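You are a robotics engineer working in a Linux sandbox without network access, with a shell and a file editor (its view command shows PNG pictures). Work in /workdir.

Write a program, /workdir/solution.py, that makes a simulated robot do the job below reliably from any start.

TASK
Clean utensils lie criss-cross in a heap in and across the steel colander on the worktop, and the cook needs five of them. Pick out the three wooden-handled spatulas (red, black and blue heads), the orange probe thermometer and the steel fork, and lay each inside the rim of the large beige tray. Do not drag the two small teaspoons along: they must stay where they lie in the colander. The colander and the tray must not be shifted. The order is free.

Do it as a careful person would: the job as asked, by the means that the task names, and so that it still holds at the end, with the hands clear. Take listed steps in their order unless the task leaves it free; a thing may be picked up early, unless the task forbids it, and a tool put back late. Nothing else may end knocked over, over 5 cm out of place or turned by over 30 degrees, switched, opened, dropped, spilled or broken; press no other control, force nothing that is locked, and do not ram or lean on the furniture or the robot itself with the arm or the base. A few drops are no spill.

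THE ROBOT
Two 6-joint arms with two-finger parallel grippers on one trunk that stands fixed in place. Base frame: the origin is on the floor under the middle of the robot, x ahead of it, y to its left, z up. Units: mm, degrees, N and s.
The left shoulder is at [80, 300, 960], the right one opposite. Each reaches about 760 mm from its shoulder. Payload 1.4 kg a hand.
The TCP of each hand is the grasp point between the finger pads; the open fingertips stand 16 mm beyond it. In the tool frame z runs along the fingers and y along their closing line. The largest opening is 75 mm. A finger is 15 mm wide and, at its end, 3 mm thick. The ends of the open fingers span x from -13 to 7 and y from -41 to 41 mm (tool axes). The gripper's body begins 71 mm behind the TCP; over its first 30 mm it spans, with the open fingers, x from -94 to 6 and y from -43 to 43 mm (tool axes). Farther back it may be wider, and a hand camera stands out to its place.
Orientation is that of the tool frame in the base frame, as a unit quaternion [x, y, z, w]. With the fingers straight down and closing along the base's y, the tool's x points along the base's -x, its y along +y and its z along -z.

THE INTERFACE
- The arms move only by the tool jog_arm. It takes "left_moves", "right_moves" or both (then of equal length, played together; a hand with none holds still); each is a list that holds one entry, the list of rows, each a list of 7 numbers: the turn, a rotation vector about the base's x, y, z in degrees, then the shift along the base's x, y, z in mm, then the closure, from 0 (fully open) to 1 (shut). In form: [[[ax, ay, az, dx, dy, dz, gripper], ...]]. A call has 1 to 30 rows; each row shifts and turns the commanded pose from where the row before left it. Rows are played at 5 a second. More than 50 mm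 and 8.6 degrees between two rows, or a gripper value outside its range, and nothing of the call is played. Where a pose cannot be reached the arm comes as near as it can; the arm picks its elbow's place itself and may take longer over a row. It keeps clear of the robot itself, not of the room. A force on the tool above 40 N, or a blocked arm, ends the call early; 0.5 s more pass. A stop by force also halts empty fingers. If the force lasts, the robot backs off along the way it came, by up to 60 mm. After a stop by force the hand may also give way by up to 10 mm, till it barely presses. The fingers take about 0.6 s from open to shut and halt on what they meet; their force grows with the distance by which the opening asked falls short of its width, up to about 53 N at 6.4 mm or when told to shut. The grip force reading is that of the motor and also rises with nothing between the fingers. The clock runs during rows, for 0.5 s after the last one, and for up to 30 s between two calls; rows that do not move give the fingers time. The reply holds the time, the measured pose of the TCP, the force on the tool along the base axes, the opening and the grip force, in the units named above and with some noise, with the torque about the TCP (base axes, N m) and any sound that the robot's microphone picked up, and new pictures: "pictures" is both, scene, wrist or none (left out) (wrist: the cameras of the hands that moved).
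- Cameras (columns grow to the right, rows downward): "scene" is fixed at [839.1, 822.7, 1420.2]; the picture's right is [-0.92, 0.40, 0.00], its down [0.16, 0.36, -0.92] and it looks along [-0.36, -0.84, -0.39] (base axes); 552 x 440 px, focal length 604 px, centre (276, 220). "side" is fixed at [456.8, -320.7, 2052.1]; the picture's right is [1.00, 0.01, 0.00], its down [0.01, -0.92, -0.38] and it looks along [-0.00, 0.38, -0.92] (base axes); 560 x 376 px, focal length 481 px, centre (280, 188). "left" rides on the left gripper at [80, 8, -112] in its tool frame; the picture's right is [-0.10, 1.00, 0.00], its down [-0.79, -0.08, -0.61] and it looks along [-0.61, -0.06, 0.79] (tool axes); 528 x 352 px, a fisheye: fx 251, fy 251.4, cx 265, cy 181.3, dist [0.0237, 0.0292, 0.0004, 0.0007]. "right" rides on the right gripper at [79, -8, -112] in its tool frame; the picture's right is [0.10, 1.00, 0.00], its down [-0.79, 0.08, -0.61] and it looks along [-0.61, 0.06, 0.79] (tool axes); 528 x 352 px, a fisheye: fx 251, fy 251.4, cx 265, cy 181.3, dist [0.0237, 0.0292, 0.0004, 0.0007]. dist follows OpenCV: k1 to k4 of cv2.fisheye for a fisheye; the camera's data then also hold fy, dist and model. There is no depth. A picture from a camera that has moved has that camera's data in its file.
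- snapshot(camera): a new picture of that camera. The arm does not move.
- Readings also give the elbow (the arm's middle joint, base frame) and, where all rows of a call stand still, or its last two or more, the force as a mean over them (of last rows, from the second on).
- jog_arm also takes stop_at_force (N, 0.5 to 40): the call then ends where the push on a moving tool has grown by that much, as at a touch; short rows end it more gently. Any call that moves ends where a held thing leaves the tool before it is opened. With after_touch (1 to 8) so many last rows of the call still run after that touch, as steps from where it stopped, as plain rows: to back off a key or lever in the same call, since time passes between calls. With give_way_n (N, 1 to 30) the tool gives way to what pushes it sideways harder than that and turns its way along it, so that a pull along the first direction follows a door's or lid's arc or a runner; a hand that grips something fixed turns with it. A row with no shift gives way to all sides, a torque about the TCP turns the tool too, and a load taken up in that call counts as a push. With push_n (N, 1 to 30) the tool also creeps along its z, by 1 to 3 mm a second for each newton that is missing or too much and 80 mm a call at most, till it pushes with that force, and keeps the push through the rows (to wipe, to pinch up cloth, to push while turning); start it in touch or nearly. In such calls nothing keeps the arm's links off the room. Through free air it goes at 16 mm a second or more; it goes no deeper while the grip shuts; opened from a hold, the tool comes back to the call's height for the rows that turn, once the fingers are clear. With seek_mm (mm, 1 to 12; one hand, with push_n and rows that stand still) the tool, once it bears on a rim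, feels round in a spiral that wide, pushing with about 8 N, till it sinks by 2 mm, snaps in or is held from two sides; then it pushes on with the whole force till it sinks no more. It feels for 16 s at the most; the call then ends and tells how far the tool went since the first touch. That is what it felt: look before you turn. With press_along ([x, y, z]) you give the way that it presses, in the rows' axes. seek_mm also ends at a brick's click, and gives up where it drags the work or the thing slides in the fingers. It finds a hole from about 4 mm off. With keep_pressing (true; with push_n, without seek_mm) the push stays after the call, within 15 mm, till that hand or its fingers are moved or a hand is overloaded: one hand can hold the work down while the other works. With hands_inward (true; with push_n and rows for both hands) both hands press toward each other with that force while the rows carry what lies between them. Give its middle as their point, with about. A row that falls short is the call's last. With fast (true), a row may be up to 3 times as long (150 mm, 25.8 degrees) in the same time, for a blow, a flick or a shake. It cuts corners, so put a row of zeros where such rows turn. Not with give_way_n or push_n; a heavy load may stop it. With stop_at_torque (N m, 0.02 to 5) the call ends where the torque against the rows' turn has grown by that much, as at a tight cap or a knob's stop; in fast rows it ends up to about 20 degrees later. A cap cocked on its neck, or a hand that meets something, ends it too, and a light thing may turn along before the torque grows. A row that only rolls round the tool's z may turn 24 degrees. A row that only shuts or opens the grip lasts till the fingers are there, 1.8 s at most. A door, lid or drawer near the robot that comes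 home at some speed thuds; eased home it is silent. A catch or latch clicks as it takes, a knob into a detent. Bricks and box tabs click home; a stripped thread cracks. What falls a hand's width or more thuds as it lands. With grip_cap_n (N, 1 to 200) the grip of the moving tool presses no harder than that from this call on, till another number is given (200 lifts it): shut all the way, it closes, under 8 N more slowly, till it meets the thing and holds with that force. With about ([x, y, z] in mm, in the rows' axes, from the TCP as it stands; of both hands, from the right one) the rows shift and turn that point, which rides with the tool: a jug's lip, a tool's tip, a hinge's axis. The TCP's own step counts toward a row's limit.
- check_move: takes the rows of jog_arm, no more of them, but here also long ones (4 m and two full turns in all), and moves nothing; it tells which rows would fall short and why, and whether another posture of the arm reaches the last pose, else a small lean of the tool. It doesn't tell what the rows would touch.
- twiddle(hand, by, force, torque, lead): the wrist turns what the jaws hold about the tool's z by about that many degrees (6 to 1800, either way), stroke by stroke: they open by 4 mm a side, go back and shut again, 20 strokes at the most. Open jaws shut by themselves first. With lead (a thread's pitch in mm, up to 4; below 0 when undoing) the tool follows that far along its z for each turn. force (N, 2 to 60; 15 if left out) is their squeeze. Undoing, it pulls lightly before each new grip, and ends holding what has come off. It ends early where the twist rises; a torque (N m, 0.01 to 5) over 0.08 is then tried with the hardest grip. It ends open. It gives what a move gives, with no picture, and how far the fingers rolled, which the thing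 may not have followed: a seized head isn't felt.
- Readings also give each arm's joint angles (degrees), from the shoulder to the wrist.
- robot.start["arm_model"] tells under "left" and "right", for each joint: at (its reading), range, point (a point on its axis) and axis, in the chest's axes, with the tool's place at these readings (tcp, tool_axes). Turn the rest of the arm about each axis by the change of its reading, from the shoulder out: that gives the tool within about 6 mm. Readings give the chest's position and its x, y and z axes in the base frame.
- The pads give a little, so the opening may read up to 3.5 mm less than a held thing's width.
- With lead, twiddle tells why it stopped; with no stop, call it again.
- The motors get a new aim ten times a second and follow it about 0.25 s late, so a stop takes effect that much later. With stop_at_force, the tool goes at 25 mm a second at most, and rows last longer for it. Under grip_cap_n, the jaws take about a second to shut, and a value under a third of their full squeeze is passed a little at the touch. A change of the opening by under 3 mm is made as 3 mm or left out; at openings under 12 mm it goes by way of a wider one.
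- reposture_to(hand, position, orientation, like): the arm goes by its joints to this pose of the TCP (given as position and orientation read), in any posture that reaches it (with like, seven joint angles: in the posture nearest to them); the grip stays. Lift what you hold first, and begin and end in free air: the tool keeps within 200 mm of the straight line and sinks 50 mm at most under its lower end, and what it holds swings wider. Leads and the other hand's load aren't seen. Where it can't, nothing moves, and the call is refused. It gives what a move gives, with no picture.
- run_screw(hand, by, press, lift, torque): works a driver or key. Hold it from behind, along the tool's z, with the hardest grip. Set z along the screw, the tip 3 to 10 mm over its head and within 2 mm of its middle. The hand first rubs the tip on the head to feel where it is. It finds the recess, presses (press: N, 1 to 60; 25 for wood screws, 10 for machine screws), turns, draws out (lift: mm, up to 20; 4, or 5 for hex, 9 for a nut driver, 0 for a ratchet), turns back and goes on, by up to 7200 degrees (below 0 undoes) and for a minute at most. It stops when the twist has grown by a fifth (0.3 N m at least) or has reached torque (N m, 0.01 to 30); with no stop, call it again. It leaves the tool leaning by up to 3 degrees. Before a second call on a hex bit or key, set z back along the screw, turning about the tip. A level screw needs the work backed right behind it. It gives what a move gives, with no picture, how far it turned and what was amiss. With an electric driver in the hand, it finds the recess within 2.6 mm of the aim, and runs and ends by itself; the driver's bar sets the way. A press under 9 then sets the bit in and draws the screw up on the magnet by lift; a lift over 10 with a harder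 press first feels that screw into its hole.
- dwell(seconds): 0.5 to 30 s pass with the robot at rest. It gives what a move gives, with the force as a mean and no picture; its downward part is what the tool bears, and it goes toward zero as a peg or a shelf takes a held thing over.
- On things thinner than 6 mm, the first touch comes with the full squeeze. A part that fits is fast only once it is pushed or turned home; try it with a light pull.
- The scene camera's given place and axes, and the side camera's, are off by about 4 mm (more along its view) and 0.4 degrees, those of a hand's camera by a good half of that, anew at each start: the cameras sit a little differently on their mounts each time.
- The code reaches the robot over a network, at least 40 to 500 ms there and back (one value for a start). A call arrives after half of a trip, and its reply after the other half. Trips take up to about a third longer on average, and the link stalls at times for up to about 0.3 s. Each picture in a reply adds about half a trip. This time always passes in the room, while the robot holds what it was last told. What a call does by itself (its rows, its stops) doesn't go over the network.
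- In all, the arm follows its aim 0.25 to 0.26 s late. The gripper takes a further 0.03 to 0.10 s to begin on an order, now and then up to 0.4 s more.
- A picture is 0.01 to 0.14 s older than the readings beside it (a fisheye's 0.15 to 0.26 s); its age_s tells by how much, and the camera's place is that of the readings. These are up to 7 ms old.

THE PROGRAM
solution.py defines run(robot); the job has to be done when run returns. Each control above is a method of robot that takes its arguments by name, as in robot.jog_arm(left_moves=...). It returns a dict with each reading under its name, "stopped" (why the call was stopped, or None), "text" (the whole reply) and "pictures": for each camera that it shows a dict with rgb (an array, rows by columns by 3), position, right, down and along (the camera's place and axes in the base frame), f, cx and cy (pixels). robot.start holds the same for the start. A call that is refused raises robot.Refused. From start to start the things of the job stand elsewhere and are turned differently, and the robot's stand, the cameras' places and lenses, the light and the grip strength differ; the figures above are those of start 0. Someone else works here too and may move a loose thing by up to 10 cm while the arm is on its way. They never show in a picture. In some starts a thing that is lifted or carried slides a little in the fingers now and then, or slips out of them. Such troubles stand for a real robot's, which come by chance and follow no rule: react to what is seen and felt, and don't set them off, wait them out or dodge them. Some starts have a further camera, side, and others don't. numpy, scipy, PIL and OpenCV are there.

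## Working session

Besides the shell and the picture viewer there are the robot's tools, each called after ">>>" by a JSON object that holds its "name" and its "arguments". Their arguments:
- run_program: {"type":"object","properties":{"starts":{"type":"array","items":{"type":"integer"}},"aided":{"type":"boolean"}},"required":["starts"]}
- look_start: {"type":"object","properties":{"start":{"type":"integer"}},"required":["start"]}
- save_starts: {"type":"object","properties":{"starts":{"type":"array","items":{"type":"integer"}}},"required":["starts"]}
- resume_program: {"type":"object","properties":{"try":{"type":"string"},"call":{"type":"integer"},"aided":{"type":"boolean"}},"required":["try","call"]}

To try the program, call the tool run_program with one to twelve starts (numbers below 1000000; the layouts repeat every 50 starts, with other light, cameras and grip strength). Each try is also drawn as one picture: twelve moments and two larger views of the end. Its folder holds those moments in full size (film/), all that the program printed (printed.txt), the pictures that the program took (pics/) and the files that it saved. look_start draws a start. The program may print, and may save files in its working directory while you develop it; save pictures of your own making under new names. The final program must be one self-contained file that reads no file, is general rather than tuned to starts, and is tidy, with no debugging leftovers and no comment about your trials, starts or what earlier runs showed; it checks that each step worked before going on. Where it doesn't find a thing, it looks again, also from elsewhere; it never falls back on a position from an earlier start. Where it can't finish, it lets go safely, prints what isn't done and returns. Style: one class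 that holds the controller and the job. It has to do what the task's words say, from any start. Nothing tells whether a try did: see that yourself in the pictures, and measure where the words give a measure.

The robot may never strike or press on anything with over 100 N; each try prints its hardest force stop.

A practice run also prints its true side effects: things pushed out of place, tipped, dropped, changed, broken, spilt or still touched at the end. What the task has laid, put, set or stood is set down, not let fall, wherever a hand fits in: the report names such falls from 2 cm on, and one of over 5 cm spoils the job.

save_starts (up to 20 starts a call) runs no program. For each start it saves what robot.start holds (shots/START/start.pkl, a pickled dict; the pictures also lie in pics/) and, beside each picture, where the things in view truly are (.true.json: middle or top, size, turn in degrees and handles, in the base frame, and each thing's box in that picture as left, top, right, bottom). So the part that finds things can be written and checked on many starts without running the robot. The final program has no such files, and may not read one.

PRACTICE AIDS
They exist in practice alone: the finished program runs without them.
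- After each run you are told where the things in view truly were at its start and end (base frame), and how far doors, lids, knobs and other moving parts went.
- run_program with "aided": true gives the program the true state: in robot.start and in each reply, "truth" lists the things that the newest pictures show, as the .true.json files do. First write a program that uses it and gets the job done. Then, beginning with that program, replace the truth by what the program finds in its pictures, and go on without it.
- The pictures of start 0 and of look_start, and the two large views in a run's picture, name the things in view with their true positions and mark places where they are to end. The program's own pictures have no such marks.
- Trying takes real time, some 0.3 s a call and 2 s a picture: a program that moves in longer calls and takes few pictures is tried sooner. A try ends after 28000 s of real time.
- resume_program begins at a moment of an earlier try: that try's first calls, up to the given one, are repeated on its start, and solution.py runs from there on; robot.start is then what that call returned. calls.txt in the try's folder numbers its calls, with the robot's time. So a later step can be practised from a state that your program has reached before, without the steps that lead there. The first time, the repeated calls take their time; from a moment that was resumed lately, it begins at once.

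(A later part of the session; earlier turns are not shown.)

```bash
cd /workdir/dev; cat src/e_move.py src/f_job.py
```

```text
    # Moving.

    def jog(self, hand, steps, **options):
        rows = [[*map(float, step), float(self.closure[hand])] for step in steps]
        for k in range(0, len(rows), 30):
            self.state = self.robot.jog_arm(**{hand + '_moves': [rows[k:k + 30]]}, **options)
            if self.state['stopped']:
                raise RuntimeError('the %s arm was stopped: %s' % (hand, self.state['stopped']))

    def set_gap(self, hand, gap, force=FIRM):
        self.closure[hand] = 1 - gap / FULL_GAP
        self.jog(hand, np.zeros((3, 6)), grip_cap_n=force)

    def follow(self, hand, corners, pace):
        """Moves from the present joint readings through these, by about pace mm a row.

        Friction keeps a joint behind its command, so the command leads it in the way that it goes.
        A command that was out of reach stays where it is, so the next move starts from there."""
        corners = np.vstack([self.unreached.pop(hand, self.joints(hand)), corners])
        joints = np.vstack([np.linspace(a, b, 60) for a, b in zip(corners, corners[1:])])
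        poses = forward(hand, joints)[0]
        steps = twist_between(poses[:-1], poses[1:])
        sizes = np.max([np.linalg.norm(steps[:, :3], axis=-1), 270 * np.linalg.norm(steps[:, 3:], axis=-1),
                        3 * np.abs(np.diff(joints, axis=0)).max(-1)], 0)
        way = np.r_[0, np.cumsum(sizes + 1e-9)]
        marks = np.linspace(0, way[-1], 2 + int(way[-1] / pace))
        joints = np.stack([np.interp(marks, way, angles) for angles in joints.T], -1)
        leads = [self.lead[hand]]
        for change in np.diff(joints, axis=0):
            leads.append(np.clip(leads[-1] + change, -JOINT_PLAY, JOINT_PLAY))
        self.lead[hand] = leads[-1]
        poses = forward(hand, joints + leads)[0]
        steps = twist_between(poses[:-1], poses[1:])
        self.jog(hand, np.vstack([np.c_[np.degrees(steps[:, 3:]), steps[:, :3]], np.zeros(6)]))
        if 'out of reach' in self.state['text']:
            self.unreached[hand] = corners[-1]

    def travel(self, hand, goal):
        for _ in range(3):
            if np.abs(goal - self.joints(hand)).max() < 2.5:
                return
            self.follow(hand, self.route(hand, goal), 26)

    def glide(self, hand, pose, pace=8):
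        """Moves the TCP straight to a true pose, or as near as the joints allow."""
        start = self.tool(hand)
        poses = self.eased(hand, nudge(start, np.linspace(0, 1, 5)[1:, None] * twist_between(start, pose)))
        self.follow(hand, np.clip(self.solve(hand, poses)[0], *JOINT_LIMITS.T), pace)

    def settle(self, hand, legs, tolerances):
        """Glides through poses and corrects the last one. The joints stick and slip, so each correction is partial."""
        for pose in legs:
            self.glide(hand, pose)
        for tolerance in tolerances:
            miss = twist_between(self.tool(hand), self.eased(hand, legs[-1]))
            if np.linalg.norm(miss * [1, 1, 1, 60, 60, 60]) < tolerance:
                return
            self.glide(hand, nudge(self.tool(hand), 0.65 * miss))
        raise RuntimeError('the %s hand did not get to its place' % hand)

    # The job.

    def park(self, hand):
        self.travel(hand, PARKED)

    def view_from(self, hand, target, reach, before=()):
        self.park(OTHER[hand])
        self.travel(hand, self.vantage(hand, target, reach, before))
        if self.closure[hand] and not self.holds(hand):
            self.set_gap(hand, FULL_GAP)
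        return self.look([hand])

    def nearest_hand(self, point):
        return min(SIDE, key=lambda hand: np.linalg.norm(point - ARM_ROOT[hand]))

    def raise_arms(self):
        """Draws both hands straight up from where they start, tipping the fingers outward, and parks them."""
        for hand in SIDE:
            start, way = self.tool(hand), np.linspace(0, 1, 6)[1:]
            poses = shift(z=way * (WORKTOP + HEAP_HEIGHT - start[2, 3])) @ start @ turn('y', -45 * way)
            self.follow(hand, np.vstack([self.solve(hand, poses)[0], PARKED]), 26)
        return True

    def survey(self):
        """Calibrates both arms on the heap, and finds the colander and what else shows from there."""
        views, heap = self.look(self.fixed), None
        saved = self.errors, self.covariance
        for x, y in ((560, 120), (560, -120), (480, 380), (480, -380), (680, 0)):
            spot = np.array([x, y, WORKTOP + 100]) if heap is None else heap
            for hand in SIDE:
                self.pose = {}
                views += self.view_from(hand, spot, 380, views[len(self.fixed):])
                self.errors, self.covariance = saved[0], saved[1].copy()
                places = self.register(views)
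                spot = heap = np.mean(list(places.values()), 0) if len(places) > 1 else heap
                spot = np.array([x, -y, WORKTOP + 100]) if heap is None else heap
            if heap is not None and len(views) >= len(self.fixed) + 4:
                self.digest(views, [RED, BLUE, BLACK, COLANDER, TRAY])
                if COLANDER in self.pose:
                    return True
        self.errors, self.covariance, self.pose = *saved, {}
        raise RuntimeError('the colander was not found')

    def find_tray(self):
        """Looks for the tray where it was last seen, else on both sides of the colander."""
        spots = [self.pose[TRAY][:3, 3]] if TRAY in self.pose else []
        beside = np.clip(self.pose[COLANDER][1, 3] + np.array([-350, 350, -550, 550]), -500, 500)
        spots += [np.array([520, y, WORKTOP]) for y in beside]
        if not any(self.inspect(spot, 1, [TRAY], 340)[TRAY] for spot in spots):
            raise RuntimeError('the tray was not found')
        return True

    def inspect(self, spot, count, wanted, reach=300, doubted=None):
        """Looks at a spot from so many sides. A doubted thing is sought as if it had never been seen."""
        hand, views, self.spot = self.nearest_hand(spot), [], spot
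        for _ in range(count):
            views += self.view_from(hand, spot, reach, views)
        self.pose.pop(doubted, None)
        return self.digest(views + self.look(self.fixed), wanted)

    def in_tray(self, name):
        if name not in self.pose or TRAY not in self.pose:
            return False
        spheres = moved(invert(self.pose[TRAY]) @ self.pose[name], utensil_spheres(name))
        return (beyond_outline(SHAPES[TRAY][0], spheres) + spheres[:, 3]).max() < -6 and spheres[:, 2].max() < 45

    def burden(self, name):
        """How many utensils lie over this one."""
        rising = moved(shift(z=np.arange(8, 100, 4)) @ self.pose[name], utensil_spheres(name))
        return sum((distance(other, apply(invert(self.pose[other]), rising[..., :3])) < 0).any()
                   for other in UTENSILS if other != name and other in self.pose)

    def take(self, name, plan):
        """Closes a hand on a utensil, with two looks on the way in. The fork is too thin to show from there."""
        hand, planned = plan.hand, self.pose[name]
        self.set_gap(hand, opening(plan.width))
        self.travel(hand, self.solve(hand, self.eased(hand, backed_off(planned @ plan.entry, APPROACH)))[0])
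        for ways in ((APPROACH,), (32, 21)):
            for way in ways:
                self.glide(hand, backed_off(self.pose[name] @ plan.entry, way))
            seen = self.digest(self.look([hand] + self.fixed))
            lost = not self.held and seen[COLANDER if name == FORK else name] is False
            if lost or separation(self.pose[name], planned) > 15:
                raise RuntimeError('the %s is not where it was' % name)
        legs = [backed_off(self.pose[name] @ plan.entry, way) for way in (12, 5, 0)]
        self.settle(hand, legs, np.geomspace(1.5, 5, 10))
        self.set_gap(hand, 0)
        if self.gap(hand) < EMPTY_GAP:
            raise RuntimeError('the fingers missed the %s' % name)
        self.held = SimpleNamespace(hand=hand, name=name, hold=plan.hold, width=plan.width)

    def pick(self, name):
        plan = self.plan_pick(name)
        if plan is None:
            raise RuntimeError('no grasp reaches the %s' % name)
        self.park(OTHER[plan.hand])
        self.take(name, plan)
        self.glide(plan.hand, shift(z=LIFT) @ self.tool(plan.hand), pace=5)
        self.loosen([other for other in UTENSILS if other in self.pose and not self.in_tray(other)], 4)
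        self.check_hold()

    def check_hold(self):
        """Finds out how the utensil sits in the fingers. A narrow gap means that it has rolled onto its edge."""
        held, gap = self.held, self.gap(self.held.hand)
        if gap < EMPTY_GAP:
            raise RuntimeError('the %s has slipped out' % held.name)
        if gap < min(2 * SHAPES[held.name][0].z1 + 3, 0.6 * held.width):
            held.hold = turn('x', np.copysign(90, roll_of(held.hold)) - roll_of(held.hold)) @ held.hold
        held.width = gap + 1
        return self.digest(self.look([held.hand] + self.fixed), [held.name, TRAY])

    def let_go(self, hand, width):
        self.set_gap(hand, release_gap(width))
        self.glide(hand, backed_off(self.tool(hand), APPROACH))

    def hand_over(self, plan):
        giver = self.held
        self.park(plan.hand)
        self.travel(giver.hand, plan.meeting)
        self.check_hold()
        self.take(giver.name, plan)
        self.let_go(giver.hand, giver.width + 9)
        self.park(giver.hand)
        self.check_hold()

    def lay(self, place):
        """Lowers the held utensil till its lower end meets the floor, swings it down about that end, and lets go."""
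        held = self.held
        holds = held.hold @ pivoted(np.linspace(0, place.pivot, 2 + abs(place.pivot) // 8))
        tips = apply(invert(holds), place.tip[None])[:, 0]
        poses = place.pose @ frame(tips[-1] - tips)
        self.settle(held.hand, shift(z=(22, 13)) @ poses[0], (6, 8, 10, 14))
        if place.pivot:
            self.glide(held.hand, shift(z=8) @ poses[0])
            self.set_gap(held.hand, 0, LIGHT)
            self.follow(held.hand, self.solve(held.hand, shift(z=9) @ poses)[0], 8)
            held.hold = holds[-1]
        self.settle(held.hand, shift(z=(6, 1.5)) @ place.pose, (5, 6, 8, 10, 14))
        self.held = None
        self.assume(held.name, place.slot @ shift(z=-SHAPES[held.name][0].z0), np.r_[6, 4, 2, 0.05, 0.02, 0.04])
        self.let_go(held.hand, held.width)

    def deliver(self):
        """Brings the held utensil over the tray, by way of the other hand if that is better, and lays it down."""
        swaps, looked = 0, False
        for _ in range(8):
            held = self.held
            place = self.placement(held.hand, held.name, held.width, held.hold[None], np.zeros(1))
            if swaps < 2 and (place is None or place.cost > HANDOVER_COST + 3):
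                swap = self.plan_handover(held.hand, held.name, held.hold, held.width)
                if swap and (place is None or swap.cost < place.cost - 2 * looked):
                    self.hand_over(swap)
                    swaps, looked = swaps + 1, False
                    continue
            if place is None:
                continue
            hover = self.solve(held.hand, place.hover)[0]
            near = looked and np.abs((hover - self.joints(held.hand)) * JOINT_WEIGHTS).max() < 20
            self.park(OTHER[held.hand])
            self.travel(held.hand, hover)
            if near:
                return self.lay(place)
            looked = self.check_hold()[TRAY] is not False
            if not looked:
                self.find_tray()
        self.set_aside()

    def set_aside(self):
        """Puts the held utensil down as well as it goes, so that it can be taken anew."""
        held = self.held
        self.travel(held.hand, self.refuge())
        self.held = None
        self.assume(held.name, self.tool(held.hand) @ invert(held.hold))
        self.let_go(held.hand, held.width)

    def choose(self):
        """The utensil to go for next: a spatula that is unaccounted for, else one that nothing lies on."""
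        def rank(name):
            hidden = 0.5 if name in (THERMOMETER, FORK) else -1
            return (self.burden(name) if name in self.pose else hidden) + self.failures[name] // 3, UTENSILS.index(name)
        return min(self.left_over(), key=rank)

    def find(self, name):
        """Takes a fresh look at a utensil: where it was last known, else in and round the colander and the tray."""
        colander, tray = self.pose[COLANDER][:3, 3] - [0, 0, 40], self.pose[TRAY][:3, 3]
        spots = [colander, tray, (colander + tray) / 2]
        spots += [colander + offset for offset in ((0, 200, -80), (-180, 0, -80), (0, -200, -80), (180, 0, -80))]
        trusted = self.failures[name] % 3 < 2
        last = self.pose[name][:3, 3] if name in self.pose else self.dropped.get(name)
        if last is not None and np.linalg.norm((last - colander)[:2]) > BOWL_RADIUS:
            spots.insert(0 if trusted else 1, last)
        count = {THERMOMETER: 2, FORK: 3}.get(name, 1 if name in self.pose and not self.failures[name] else 2)
        wanted, reach = set(UTENSILS[:4] + (name, COLANDER, TRAY)), 230 if name == FORK else 280
        for spot in spots:
            if self.inspect(spot, count, wanted, reach, None if trusted and name != THERMOMETER else name)[name]:
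                aside = np.linalg.norm(self.pose[name][:3, 3] - spot) > 150
                if not aside or self.inspect(self.pose[name][:3, 3], count, wanted, reach)[name]:
                    return
            count, trusted = max(count, 2), False
        self.pose.pop(name, None)
        raise RuntimeError('the %s was not found' % name)

    def recover(self):
        """Gets the hands clear after a step that did not work, keeping hold of what they still carry."""
        if self.held and self.gap(self.held.hand) < EMPTY_GAP:
            carried = self.tool(self.held.hand) @ invert(self.held.hold)
            self.dropped[self.held.name] = np.r_[carried[:2, 3], WORKTOP + 20]
            self.pose.pop(self.held.name, None)
            self.held = None
        for hand in SIDE:
            if self.holds(hand):
                self.set_gap(hand, 0)
                continue
            if self.closure[hand] == 1:
                self.set_gap(hand, opening(self.gap(hand)))
            if self.room(hand, self.joints(hand)) < MARGIN - 5:
                self.glide(hand, backed_off(self.tool(hand), APPROACH / 1.5))

    def left_over(self):
        return [name for name in UTENSILS if not self.in_tray(name)]

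    def step(self):
        """Moves one more utensil, or looks over the tray once all seem to be there. Tells whether they are."""
        if not self.held:
            if not self.left_over():
                seen = self.inspect(self.pose[TRAY][:3, 3], 2, SHAPES)
                for name in UTENSILS:
                    if seen[name] is False:
                        self.find(name)
                return not self.left_over()
            self.target = self.choose()
            self.find(self.target)
            if self.in_tray(self.target) or self.choose() != self.target:
                return False
            self.pick(self.target)
        self.deliver()
        if not self.inspect(self.pose[TRAY][:3, 3], 1, [self.target, TRAY])[self.target]:
            self.find(self.target)
        return False

    def withdraw(self):
        """Lets go of what is still held and parks both arms."""
        if self.held:
            self.set_aside()
        for hand in SIDE:
            self.park(hand)
        return True

    def persist(self, action, attempts):
        """Repeats an action till it reports success, getting the hands clear after each setback."""
        clear = True
        for _ in range(attempts):
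            try:
                if not clear:
                    clear = True
                    self.recover()
                if action():
                    return True
            except Exception as setback:
                print('Setback:', setback)
                clear = False
                if self.target:
                    self.failures[self.target] += 1
        return False

    def work(self):
        if all(self.persist(action, 3) for action in (self.raise_arms, self.survey, self.find_tray)):
            self.persist(self.step, ATTEMPTS)
        self.persist(self.withdraw, 4)
        if self.left_over():
            print('Not on the tray:', ', '.join(self.left_over()))
        else:
            print('All five utensils lie on the tray.')
```

```bash
cd /workdir/dev; cat src/ba_vis.py src/c_see.py
```

```text
# Outlines and pictures.

def outline(slab, spacing):
    """Points round a slab at half its height, and their outward normals."""
    centres = np.array([(slab.x1, slab.half), (slab.x0, slab.half), (slab.x0, -slab.half), (slab.x1, -slab.half)])
    centres = centres - slab.corner * np.array([(1, 1), (-1, 1), (-1, -1), (1, -1)])
    corner = np.arange(8) // 2
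    lengths = np.linalg.norm(np.diff(centres[np.r_[corner, 0]], axis=0), axis=-1)
    lengths[::2] += slab.corner * np.pi / 2
    marks = np.r_[0, np.cumsum(lengths + 1e-6)]
    count = int(marks[-1] / spacing) + 1
    steps = (np.arange(count) + 0.5) * marks[-1] / count
    angles = np.interp(steps, marks, (np.arange(9) + 1) // 2 * np.pi / 2)
    normals = np.stack([np.cos(angles), np.sin(angles), 0 * angles], -1)
    spine = [np.interp(steps, marks, centres[np.r_[corner, 0], k]) for k in (0, 1)]
    return np.stack(spine + [0 * steps + (slab.z0 + slab.z1) / 2], -1) + slab.corner * normals, normals


@cache
def template(name, spacing):
    """For each slab of a thing, the part of its outline that no other slab covers."""
    parts = []
    for slab in SHAPES[name]:
        points, normals = outline(slab, spacing * (2.5 if slab.kind == 'rim' else 1))
        bare = np.ones(len(points), bool)
        for other in SHAPES[name]:
            if other is not slab and slab.kind != 'rim':
                bare &= beyond_outline(other, points) > 1
        parts.append((slab, points[bare].astype(np.float32), normals[bare].astype(np.float32)))
    return parts


def silhouette(slab, points, normals, eye):
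    """Moves outline points to where an eye sees the slab's edge; gives them with the surface's normals."""
    sight = eye[..., None, :] - points
    toward = (normals * sight).sum(-1) * np.sign(sight[..., 2])
    outward = normals * np.abs(sight[..., 2:])
    outward[..., 2] = -toward
    outward = unit(outward)
    edge = points + slab.edge * (outward - normals)
    edge[..., 2] += np.sign(outward[..., 2]) * ((slab.z1 - slab.z0) / 2 - slab.edge)
    return edge, outward


def project(lens, points):
    """Pixels of points that are given in the camera's frame."""
    x, y, z = np.moveaxis(points, -1, 0)
    if lens.get('model') == 'fisheye':
        radius = np.sqrt(x * x + y * y + 1e-9)
        angle = np.arctan2(radius, z)
        square, k = angle * angle, [float(term) for term in lens['dist']]
        scale = angle * (1 + square * (k[0] + square * (k[1] + square * (k[2] + square * k[3])))) / radius
    else:
        scale = 1 / np.maximum(z, 1)
    return np.stack([float(lens['f']) * scale * x + float(lens['cx']),
                     float(lens.get('fy', lens['f'])) * scale * y + float(lens['cy'])], -1)


def pixels_of(view, points):
    return project(view.lens, apply(invert(view.pose).astype(np.float32), points.astype(np.float32)))


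def sample(image, pixels):
    flat = pixels.reshape(-1, 2).astype(np.float32) - 0.5
    rows = np.resize(flat, (len(flat) // 512 + 1, 512, 2))
    values = cv2.remap(image, rows, None, cv2.INTER_LINEAR).reshape((-1,) + image.shape[2:])
    return values[:len(flat)].reshape(pixels.shape[:-1] + image.shape[2:])


def feature_maps(image):
    """How much each pixel looks like each colour, and its edge as a vector of twice the normal's angle."""
    logs = np.log(image + 8)
    chroma = logs[..., :2] - logs[..., 1:]
    pale = (image.min(-1) >= np.percentile(image.min(-1), 70)) & (image.max(-1) < 250) & (np.abs(chroma).max(-1) < 0.3)
    if pale.any():
        chroma = chroma - 0.8 * np.median(chroma[pale], 0)
    maps = {kind: np.exp(-(((chroma - centre) ** 2).sum(-1) / spread**2) ** 2 / 8)
            for kind, (centre, spread) in COLOURS.items()}
    maps['black'] /= 1 + np.exp((image.max(-1) - 115) / 15)
    dx, dy = (cv2.Scharr(np.sqrt(image + 8), -1, *order, scale=1 / 32) for order in ((1, 0), (0, 1)))
    xx, xy, yy = (cv2.GaussianBlur((a * b).mean(-1), (0, 0), 0.8) for a, b in ((dx, dx), (dx, dy), (dy, dy)))
    maps['edge'] = np.stack([xx - yy, 2 * xy], -1) / (xx + yy + 0.1**2)[..., None]
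    maps['busy'] = np.maximum(np.linalg.norm(maps['edge'], axis=-1), image.max(-1) < 70)
    return {kind: values.astype(np.float32) for kind, values in maps.items()}


def blurred(view, kind, pixels):
    level = int(round(2 * np.log2(max(pixels, 0.5))))
    if (kind, level) not in view.maps:
        view.maps[kind, level] = cv2.GaussianBlur(view.maps[kind], (0, 0), 2 ** (level / 2))
    return view.maps[kind, level]


def facing(edge, normals):
    """How well a picture's edges agree with these normals, from -1 to 1."""
    x, y = np.moveaxis(unit(normals), -1, 0)
    return edge[..., 0] * (x * x - y * y) + edge[..., 1] * 2 * x * y


def shows_tines(view, pose):
    """Whether a view has the stripes of four tines at this pose of the fork. Other long edges have none."""
    x, y, offset = np.meshgrid(np.arange(64, 93, 2), np.linspace(-1.5, 1.5, 7), np.linspace(-2, 2, 9), indexing='ij')
    points = apply(pose, np.stack([x, TINE_PITCH * y + offset, 0 * x], -1))
    brightness = np.log(sample(view.image, pixels_of(view, points)).mean((0, -1)) + 8)
    steps = np.diff(brightness, axis=0).T * (1, -1, 1, -1, 1, -1)
    return np.min([steps, -steps], -1).max() > 0.05


def in_front(eye, one, other):
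    """Whether one utensil is nearer to an eye than another, where they are seen closest together."""
    these, those = (apply(pose, np.linspace((-130, 0, 0), (130, 0, 0), 60)) - eye for pose in (one, other))
    i, k = np.divmod((unit(these) @ unit(those).T).argmax(), 60)
    return these[i] @ these[i] < those[k] @ those[k]


def behind_bowl(colander, eye, points):
    """Whether the colander's wall or rim lies between an eye and these points."""
    start, ray = points - colander[:3, 3].astype(points.dtype), unit(eye.astype(points.dtype) - points)
    middle = -(start * ray).sum(-1)
    half = np.sqrt(np.maximum(middle**2 + BOWL_RADIUS**2 - (start * start).sum(-1), 0))
    near, far = ((way > 8) & (start[..., 2] + way * ray[..., 2] < 2) for way in (middle - half, middle + half))
    way = -start[..., 2] / np.maximum(ray[..., 2], 0.01)
    rim = np.abs(np.linalg.norm(start + way[..., None] * ray, axis=-1) - BOWL_RADIUS) < 8
    return (half > 0) & (near | far) | rim & (way > 30)

    # Seeing.

    def camera_pose(self, view, errors):
        if view.camera not in SIDE:
            return nudge(view.given, errors)
        mount = self.mounts[view.camera] @ displacement(errors[..., 18:])
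        return true_forward(view.camera, view.joints, errors)[0] @ mount

    def camera_jacobian(self, view):
        """The camera's twist for a change of each of its errors."""
        errors, steps = self.errors[view.camera], ERRORS[view.camera] / 20
        return twist_between(self.camera_pose(view, errors), self.camera_pose(view, errors + np.diag(steps))).T / steps

    def make_view(self, camera, picture):
        """A picture with its features, its camera's pose and the part of it that the robot leaves free."""
        image = cv2.GaussianBlur(picture['rgb'].astype(np.float32), (0, 0), 0.6)
        view = SimpleNamespace(camera=camera, lens=picture, image=image, maps=feature_maps(image), patches={},
                               given=picture_pose(picture), joints=self.joints(camera) if camera in SIDE else None)
        view.pose = self.camera_pose(view, self.errors[camera])
        robot = np.zeros(image.shape[:2], np.uint8)
        for hand in SIDE:
            spheres = moved(invert(view.pose), self.arm_spheres(hand, self.joints(hand), self.gap(hand)))
            spheres = spheres[spheres[:, 2] > spheres[:, 3] + 30]
            ranges = np.linalg.norm(spheres[:, :3], axis=-1)
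            radii = picture['f'] * (spheres[:, 3] + (2.5 if hand == camera else 6)) / ranges
            for pixel, radius in zip(project(picture, spheres[:, :3]), radii):
                cv2.circle(robot, tuple(np.clip(pixel, -9999, 9999).astype(int)), int(radius + 1), 1, -1)
        view.free = 1 - cv2.morphologyEx(robot, cv2.MORPH_CLOSE, np.ones((9, 9), np.uint8))
        view.free[:4], view.free[-4:], view.free[:, :4], view.free[:, -4:] = 0, 0, 0, 0
        return view

    def contour(self, view, part, poses):
        """A slab's edge at these poses: its points, their pixels, and the pixel step for 1 mm outward."""
        local = (invert(view.pose) @ poses).astype(np.float32)
        edge, outward = silhouette(*part, invert(local)[..., :3, 3].astype(np.float32))
        pixels = project(view.lens, apply(local, edge))
        return apply(poses.astype(np.float32), edge), pixels, project(view.lens, apply(local, edge + outward)) - pixels

    def uncovered(self, view, name):
        """The part of a picture that isn't taken by the robot or by a utensil that is nearer or easier to find."""
        mask = view.free.copy()
        for other in UTENSILS:
            if other == name or other not in self.pose:
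                continue
            easier = name not in (RED, BLUE) and UTENSILS.index(other) < list(SHAPES).index(name)
            if easier or name in self.pose and in_front(view.pose[:3, 3], self.pose[other], self.pose[name]):
                for part in template(other, 10):
                    _, pixels, steps = self.contour(view, part, self.pose[other])
                    if np.abs(pixels).max() < 2000:
                        cv2.fillPoly(mask, [(pixels + 2.5 * steps).astype(np.int32)], 0)
        return mask.astype(np.float32)

    def seen(self, view, name, mask, points, pixels):
        visible = sample(mask, pixels) > 0.99
        if name != COLANDER and COLANDER in self.pose:
            visible &= ~behind_bowl(self.pose[COLANDER], view.pose[:3, 3], points)
        return visible

    def evidence(self, name, poses, views, masks, blur):
        """For each pose, how much of the thing's outline the views confirm, and how much they could show."""
        support, shown = np.zeros((2, len(poses)))
        for view, mask in zip(views, masks):
            scale = view.lens['f'] / np.median(np.linalg.norm(poses[:, :3, 3] - view.pose[:3, 3], axis=-1))
            width = max(blur * scale, 0.7 + blur / 6)
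            parts = template(name, 24 if blur > 3 else 12)
            for part, share in zip(parts, SHARES[name]):
                slab = part[0]
                points, pixels, steps = self.contour(view, part, poses)
                if slab.kind in COLOURS:
                    colour = blurred(view, slab.kind, width)
                    inner = sample(colour, pixels - min(2.5 + blur, slab.half - 2) * steps)
                    outer = sample(colour, pixels + (2.5 + 1.5 * blur) * steps)
                    value = inner - (0.3 if slab.kind == 'black' else 0.8) * outer
                else:
                    value = facing(sample(blurred(view, 'edge', width), pixels), steps)
                visible = self.seen(view, name, mask, points, pixels)
                support += share * (value * visible).mean(-1)
                shown += share * visible.mean(-1)
            if name in MARKS and (name != TRAY or len(self.left_over()) == len(UTENSILS)):
                kind, marks = MARKS[name]
                points = apply(poses.astype(np.float32), np.float32(marks[:, :3]))
                pixels = pixels_of(view, points)
                value = sample(blurred(view, kind, width), pixels)
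                if kind == 'edge':
                    value = np.maximum(-facing(value, pixels_of(view, points + poses[:, None, :3, 0]) - pixels), 0)
                support += (value * self.seen(view, name, mask, points, pixels)) @ marks[:, 3]
        return support, shown

    def search(self, name, views, seeds, blur):
        """Climbs from seed poses to the one that the views confirm best."""
        masks = [self.uncovered(view, name) for view in views]
        loose = np.array([1, 1, 1, 0.02, 0.008, 0.008]) if name in UTENSILS else np.array([1, 1, 0.5, 0, 0, 0.005])
        poses, count = seeds, 900 if len(seeds) > 1000 else 300
        while True:
            parts = [self.evidence(name, poses[k:k + 5000], views, masks, blur) for k in range(0, len(poses), 5000)]
            support, shown = np.concatenate(parts, -1)
            scores = support - CHANCE[name] / (0.7 + blur / 4) * shown - self.implausibility(name, poses)
            order = np.argsort(-scores)
            if blur < 1.3:
                k = order[0]
                return Match(poses[k], scores[k], support[k] / (shown[k] + 0.1), shown[k])
            blur *= 0.8
            parents = poses[order[(self.rng.random(count) ** 2 * min(count / 10, len(poses))).astype(int)]]
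            poses = parents @ displacement(self.scatter(blur * loose, count))

    def scatter(self, spread, count):
        return self.rng.normal(0, spread, (count, 6)) * self.rng.random((count, 1))

    def implausibility(self, name, poses):
        """Things lie on or over the worktop, most likely upright and near where they were, never through the bowl."""
        height = poses[:, 2, 3] - WORKTOP
        costs = 0.4 * (name in self.pose and np.linalg.norm((poses - self.pose[name])[:, :3, 3], axis=-1) > 130)
        if name not in UTENSILS:
            return costs + ((height - (TRAY_FLOOR if name == TRAY else COLANDER_HEIGHT + 10)) / 80) ** 2
        costs += 0.1 * poses[:, 2, 1] ** 2 + (poses[:, 2, 2] < -0.2) + (np.minimum(height, 0) / 30) ** 2
        if COLANDER in self.pose:
            spine = apply(invert(self.pose[COLANDER]) @ poses, np.linspace((-100, 0, 0), (100, 0, 0), 9))
            outside = np.linalg.norm(spine, axis=-1) - BOWL_RADIUS
            through = np.minimum([outside, -outside], -spine[..., 2]).max(-1).min(0)
            costs += np.clip(through / 30, 0, 1) ** 2
        return costs

    def seeds(self, name, views):
        """Sets of poses all over the worktop at which a thing may lie. Each set gets a search of its own."""
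        if name == COLANDER:
            x, y, z = grid(np.arange(300, 860, 10), np.arange(-600, 601, 10), (0, 16))
            return [shift(x, y, WORKTOP + COLANDER_HEIGHT + z)]
        if name == TRAY:
            x, y, heading = grid(np.arange(350, 780, 16), np.arange(-640, 641, 16), np.arange(-90, 90, 7.5))
            return [shift(x, y, WORKTOP + TRAY_FLOOR) @ turn('z', heading)]
        if name == FORK:
            heading, pitch, roll, x, y = (self.rng.uniform(-1, 1, (30000, 5)) * (180, 45, 25, 170, 170)).T
            sunk = self.pose[COLANDER] @ turn('z', heading) @ turn('y', pitch) @ turn('x', roll) @ shift(z=-FORK_SAG)
            if np.linalg.norm((self.spot - self.pose[COLANDER][:3, 3])[:2]) < BOWL_RADIUS / 2:
                return [sunk[:12000]]
            flat = shift(self.spot[0] + x, self.spot[1] + y, WORKTOP + 10) @ turn('z', heading)
            return [sunk[:12000]] + [flat[(heading // 90 == k) & (x * s > 0)] for k in range(-2, 2) for s in (1, -1)]
        slab = SHAPES[name][1 if name in (RED, BLUE) else 0]
        points = self.rng.uniform(*WORKSPACE, (200000, 3)).astype(np.float32)
        votes = 0.3 * self.rng.random(len(points))
        for view in views:
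            pixels = pixels_of(view, points)
            votes += (sample(blurred(view, slab.kind, 3), pixels) - 0.3) * sample(self.uncovered(view, name), pixels)
        points = points[self.rng.choice(np.argsort(-votes)[:1000], 15000)]
        heading, along = self.rng.uniform((0, slab.x0 + 25), (360, slab.x1 - 25), (len(points), 2)).T
        poses = frame(points) @ turn('z', heading) @ turn('y', self.rng.normal(0, 15, len(points))) @ shift(-along)
        if name != THERMOMETER:
            return [poses]
        on_edge = poses @ turn('x', self.rng.choice((-90, 90), len(poses)))
        return [lying[heading // 180 == half] for lying in (poses, on_edge) for half in (0, 1)]

    def measure(self, view, name, mask, width):
        """Matches a thing's outline with the picture's edges: points, pixel normals, offsets and weights."""
        found = []
        for part in template(name, 7):
            points, pixels, steps = self.contour(view, part, self.pose[name])
            visible = self.seen(view, name, mask, points, pixels)
            if visible.any():
                normals, scale = unit(steps[visible]), np.maximum(np.linalg.norm(steps[visible], axis=-1), 1)[:, None]
                offsets = np.arange(-int(5 * width * scale.max()) - 6, int(5 * width * scale.max()) + 7) / 2
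                probes = pixels[visible, None] + offsets[:, None] * normals[:, None]
                along = normals[:, None, ::-1] * np.float32([1.2, -1.2])
                profile = sum(sample(view.image, probes + k * along) for k in (-1, 0, 1)) / 3
                slope = np.linalg.norm(profile[:, 4:-2] - profile[:, 2:-4], axis=-1)
                before, here, after = slope[:, :-2], slope[:, 1:-1], slope[:, 2:]
                peak = (here >= before) & (here > after) & (sample(mask, probes[:, 4:-4]) > 0.99)
                offsets = offsets[4:-4] + peak * 0.25 * (after - before) / np.maximum(2 * here - after - before, 1e-3)
                weights = peak * here**2 / (here**2 + 12**2) * np.exp(-0.5 * (offsets / (width * scale)) ** 2)
                if part[0].kind in COLOURS:
                    colour = sample(view.maps[part[0].kind], probes)
                    weights *= np.clip(colour[:, :-8] - colour[:, 8:] * (part[0].kind != 'black'), 0, 1)
                total = weights.sum(-1)
                found.append((points[visible], normals, (weights * offsets).sum(-1) / (total + 1e-9),
                              total / (total + 0.3) / (1.5 * width * scale[:, 0]) ** 2))
        return [np.concatenate(column) for column in zip(*found)]

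    def measure_patch(self, view, name, mask, width):
        """The same for the middle of a utensil's patch of colour."""
        if name not in view.patches:
            return []
        points = apply(self.pose[name], PATCHES[name][1][None])
        offsets = view.patches[name] - project(view.lens, apply(invert(view.pose), points))[0]
        noise = 8 * view.lens['f'] / np.linalg.norm(points - view.pose[:3, 3])
        return points.repeat(2, 0), np.eye(2), offsets, np.full(2, 1 / (noise**2 + offsets @ offsets / width))

    def find_patch(self, name, views):
        """Matches a utensil's patch of colour across views whose cameras may still be off by degrees."""
        kind, middle = PATCHES[name]
        points, votes, matches = self.rng.uniform(*WORKSPACE, (100000, 3)), 0, []
        for view in views:
            patches = cv2.morphologyEx((view.maps[kind] > 0.5) * view.free, cv2.MORPH_CLOSE, np.ones((7, 7), np.uint8))
            _, _, stats, centres = cv2.connectedComponentsWithStats(patches)
            large = 1 + np.argsort(-stats[1:, cv2.CC_STAT_AREA])[:6]
            local = apply(invert(view.pose), points)
            area = stats[large, cv2.CC_STAT_AREA] * (local**2).sum(-1, keepdims=True) / view.lens['f'] ** 2
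            spread = view.lens['f'] * (0.08 if view.camera in SIDE else 0.02)
            miss = ((project(view.lens, local)[:, None] - centres[large]) ** 2).sum(-1) / spread**2
            fits = np.exp(-(miss + np.log(area / 2200) ** 2) / 2)
            votes = votes + fits.max(-1, initial=0)
            matches.append((fits, centres[large]))
        best = np.argmax(votes)
        for view, (fits, centres) in zip(views, matches):
            view.patches.pop(name, None)
            if fits[best].max(initial=0) > 0.08:
                view.patches[name] = centres[fits[best].argmax()]
        return frame(points[best] - middle) if sum(name in view.patches for view in views) >= 2 else None

    def update(self, views, names, measure, widths):
        """One iterated filter step on the errors of arms and cameras and the poses of the things."""
        size, errors, poses = len(self.covariance), dict(self.errors), dict(self.pose)
        prior = block_diag(np.linalg.inv(self.covariance), *[np.diag(VIEW_ERRORS**-2.0)] * len(views))
        masks = [{name: self.uncovered(view, name) for name in names} for view in views]
        change = np.zeros(len(prior))
        for width in widths:
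            normal, gradient = prior.copy(), -prior @ change
            for k, view in enumerate(views):
                camera, own = self.camera_jacobian(view), size + 6 * k + np.arange(6)
                for name in names:
                    match = measure(view, name, masks[k][name], width)
                    if not match:
                        continue
                    points, normals, offsets, weights = match
                    probes = project(view.lens, apply(invert(view.pose), points + 0.1 * np.eye(4, 3)[:, None]))
                    pull = 10 * ((probes[:3] - probes[3]) * normals).sum(-1).T
                    by_camera = -np.hstack([pull, np.cross(points - view.pose[:3, 3], pull)])
                    by_thing = np.hstack([pull, np.cross(points - self.pose[name][:3, 3], pull)])
                    rows = np.hstack([by_camera @ camera, by_camera, by_thing])
                    columns = np.r_[self.block[view.camera], own, self.block[name]]
                    normal[np.ix_(columns, columns)] += rows.T @ (rows * weights[:, None])
                    gradient[columns] += rows.T @ (weights * offsets)
            change += np.linalg.solve(normal, gradient)
            self.errors = {camera: errors[camera] + change[self.block[camera]] for camera in errors}
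            self.pose = {name: nudge(poses[name], change[self.block[name]]) for name in poses}
            for view, own in zip(views, change[size:].reshape(-1, 6)):
                view.pose = nudge(self.camera_pose(view, self.errors[view.camera]), own)
        self.covariance = np.linalg.inv(normal)[:size, :size]

    def assume(self, name, pose, spread=None, about=np.eye(4)):
        """Starts a thing's estimate anew, with a spread that is given in a frame that rides on it."""
        block, local = self.block[name], pose @ about
        axes = block_diag(local[:3, :3], local[:3, :3])
        axes[:3, 3:] = np.cross(local[:3, :3].T, (pose - local)[:3, 3]).T
        self.pose[name] = pose
        self.covariance[block], self.covariance[:, block] = 0, 0
        self.covariance[np.ix_(block, block)] = axes * (NEW_SPREAD[name] if spread is None else spread) ** 2 @ axes.T

    def tie_to_hand(self, play):
        """Puts the held utensil's estimate where the hand has it, with the arm's errors and some play in the grip."""
        hand, name, hold, steps = self.held.hand, self.held.name, self.held.hold, ARM_ERRORS / 20
        poses = true_forward(hand, self.joints(hand), self.errors[hand] + np.diag(steps))[0] @ invert(hold)
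        self.assume(name, self.tool(hand) @ invert(hold), play * HELD_SPREAD, pinch(hold))
        link = np.eye(len(self.covariance))
        link[np.ix_(self.block[name], self.block[hand])] = twist_between(self.pose[name], poses).T / steps
        self.covariance = link @ self.covariance @ link.T

    def loosen(self, names, millimetres):
        for name in names:
            self.covariance[self.block[name], self.block[name]] += (NEW_SPREAD[name] / 15 * millimetres) ** 2

    def look(self, cameras):
        """Takes pictures once the arms stand still."""
        self.state = self.robot.dwell(seconds=0.5)
        return [self.make_view(camera, self.robot.snapshot(camera=camera)['pictures'][camera]) for camera in cameras]

    def register(self, views):
        """Ties views from arms that aren't calibrated yet to one another by the utensils' patches of colour."""
        for name in PATCHES:
            pose = self.find_patch(name, views)
            if pose is not None:
                self.assume(name, pose, np.r_[60, 60, 60, 0.01, 0.01, 0.01])
        self.update(views, list(self.pose), self.measure_patch, (100, 100, 30, 10, 3, 3))
        places = {name: apply(pose, PATCHES[name][1][None])[0] for name, pose in self.pose.items()}
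        self.pose = {}
        return places

    def judge(self, name, views, pose):
        support, shown = self.evidence(name, pose[None], views, [self.uncovered(view, name) for view in views], 1.2)
        return Match(pose, support[0] - CHANCE[name] * shown[0], support[0] / (shown[0] + 0.1), shown[0])

    def find_slip(self, views, expected):
        """How the held utensil has slid or turned between the pads, as a change of its pose."""
        name, about, slip = self.held.name, pinch(self.held.hold), np.zeros(6)
        masks = [self.uncovered(view, name) for view in views]
        for spread, blur in ((6, 4), (2, 2.5), (0.8, 1.5)):
            slips = np.vstack([np.zeros(6), slip + self.scatter(spread, 1500) * (1, 0.3, 1, 1, 1, 0.3)])
            changes = about @ displacement(slips * HELD_SPREAD) @ invert(about)
            support, shown = self.evidence(name, expected @ changes, views, masks, blur)
            best = np.argmax(support - CHANCE[name] * shown - 0.1 * np.linalg.norm(slips, axis=-1))
            slip = slips[best]
        return changes[best]

    def find_anew(self, name, views, old):
        """The best match for a thing, near where it was or anywhere else."""
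        found = [self.search(name, views, seeds, 8) for seeds in self.seeds(name, views)]
        if old:
            found.append(self.search(name, views, old.pose @ displacement(self.scatter(NEW_SPREAD[name], 1500)), 5))
        if name == FORK:
            found = [match for match in found if any(shows_tines(view, match.pose) for view in views)]
        return max(found, key=lambda match: match.score, default=None)

    def locate(self, name, views, expected, wanted):
        """Whether the views confirm a thing, or None if they don't show it. A wanted one is looked for elsewhere."""
        if wanted and self.held and self.held.name == name:
            slip, wanted = self.find_slip(views, expected[name]), False
            self.pose[name], expected[name] = self.pose[name] @ slip, expected[name] @ slip
        old = self.judge(name, views, expected[name]) if name in expected else None
        if old and old.shown < 0.4:
            return None
        if wanted and (not old or old.quality < CONVINCING[name]):
            new = self.find_anew(name, views, old)
            better = new and (not old or new.score > old.score + 0.12 * old.shown)
            if better and new.quality > CHANCE[name] + 0.15 and new.shown > 0.5:
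                if old and name not in UTENSILS:
                    self.carry_along(name, new.pose, expected)
                self.assume(name, new.pose)
                return True
        return bool(old and old.quality > CHANCE[name])

    def carry_along(self, container, pose, expected):
        """Shifts the estimates of what lies in a container that has turned up elsewhere."""
        for name in UTENSILS:
            if (name in self.pose and not (self.held and self.held.name == name)
                    and np.linalg.norm((self.pose[name] - self.pose[container])[:3, 3]) < COLANDER_REACH):
                expected[name] = pose @ invert(self.pose[container]) @ self.pose[name]
                self.assume(name, expected[name])

    def digest(self, views, wanted=()):
        """Brings all estimates up to date, and tells for each thing whether the views confirm it."""
        self.loosen([name for name in self.pose if name in UTENSILS], 0.7)
        self.loosen([name for name in self.pose if name not in UTENSILS], 0.3)
        if self.held:
            self.tie_to_hand(1 if self.held.name in wanted else 0.5)
        saved = self.errors, self.pose, self.covariance
        self.update(views, list(self.pose), self.measure, (4, 3, 2.2, 1.6, 1.2))
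        expected = self.pose
        self.errors, self.pose, self.covariance = saved
        order = sorted(SHAPES, key=lambda name: name in UTENSILS or name not in expected)
        seen = {name: self.locate(name, views, expected, name in wanted)
                for name in order if name in expected or name in wanted}
        self.update(views, [name for name in seen if seen[name]], self.measure, (4, 3, 2.2, 1.6, 1.2, 1, 1))
        if self.held:
            self.held.hold = invert(self.pose[self.held.name]) @ self.tool(self.held.hand)
        return seen
```

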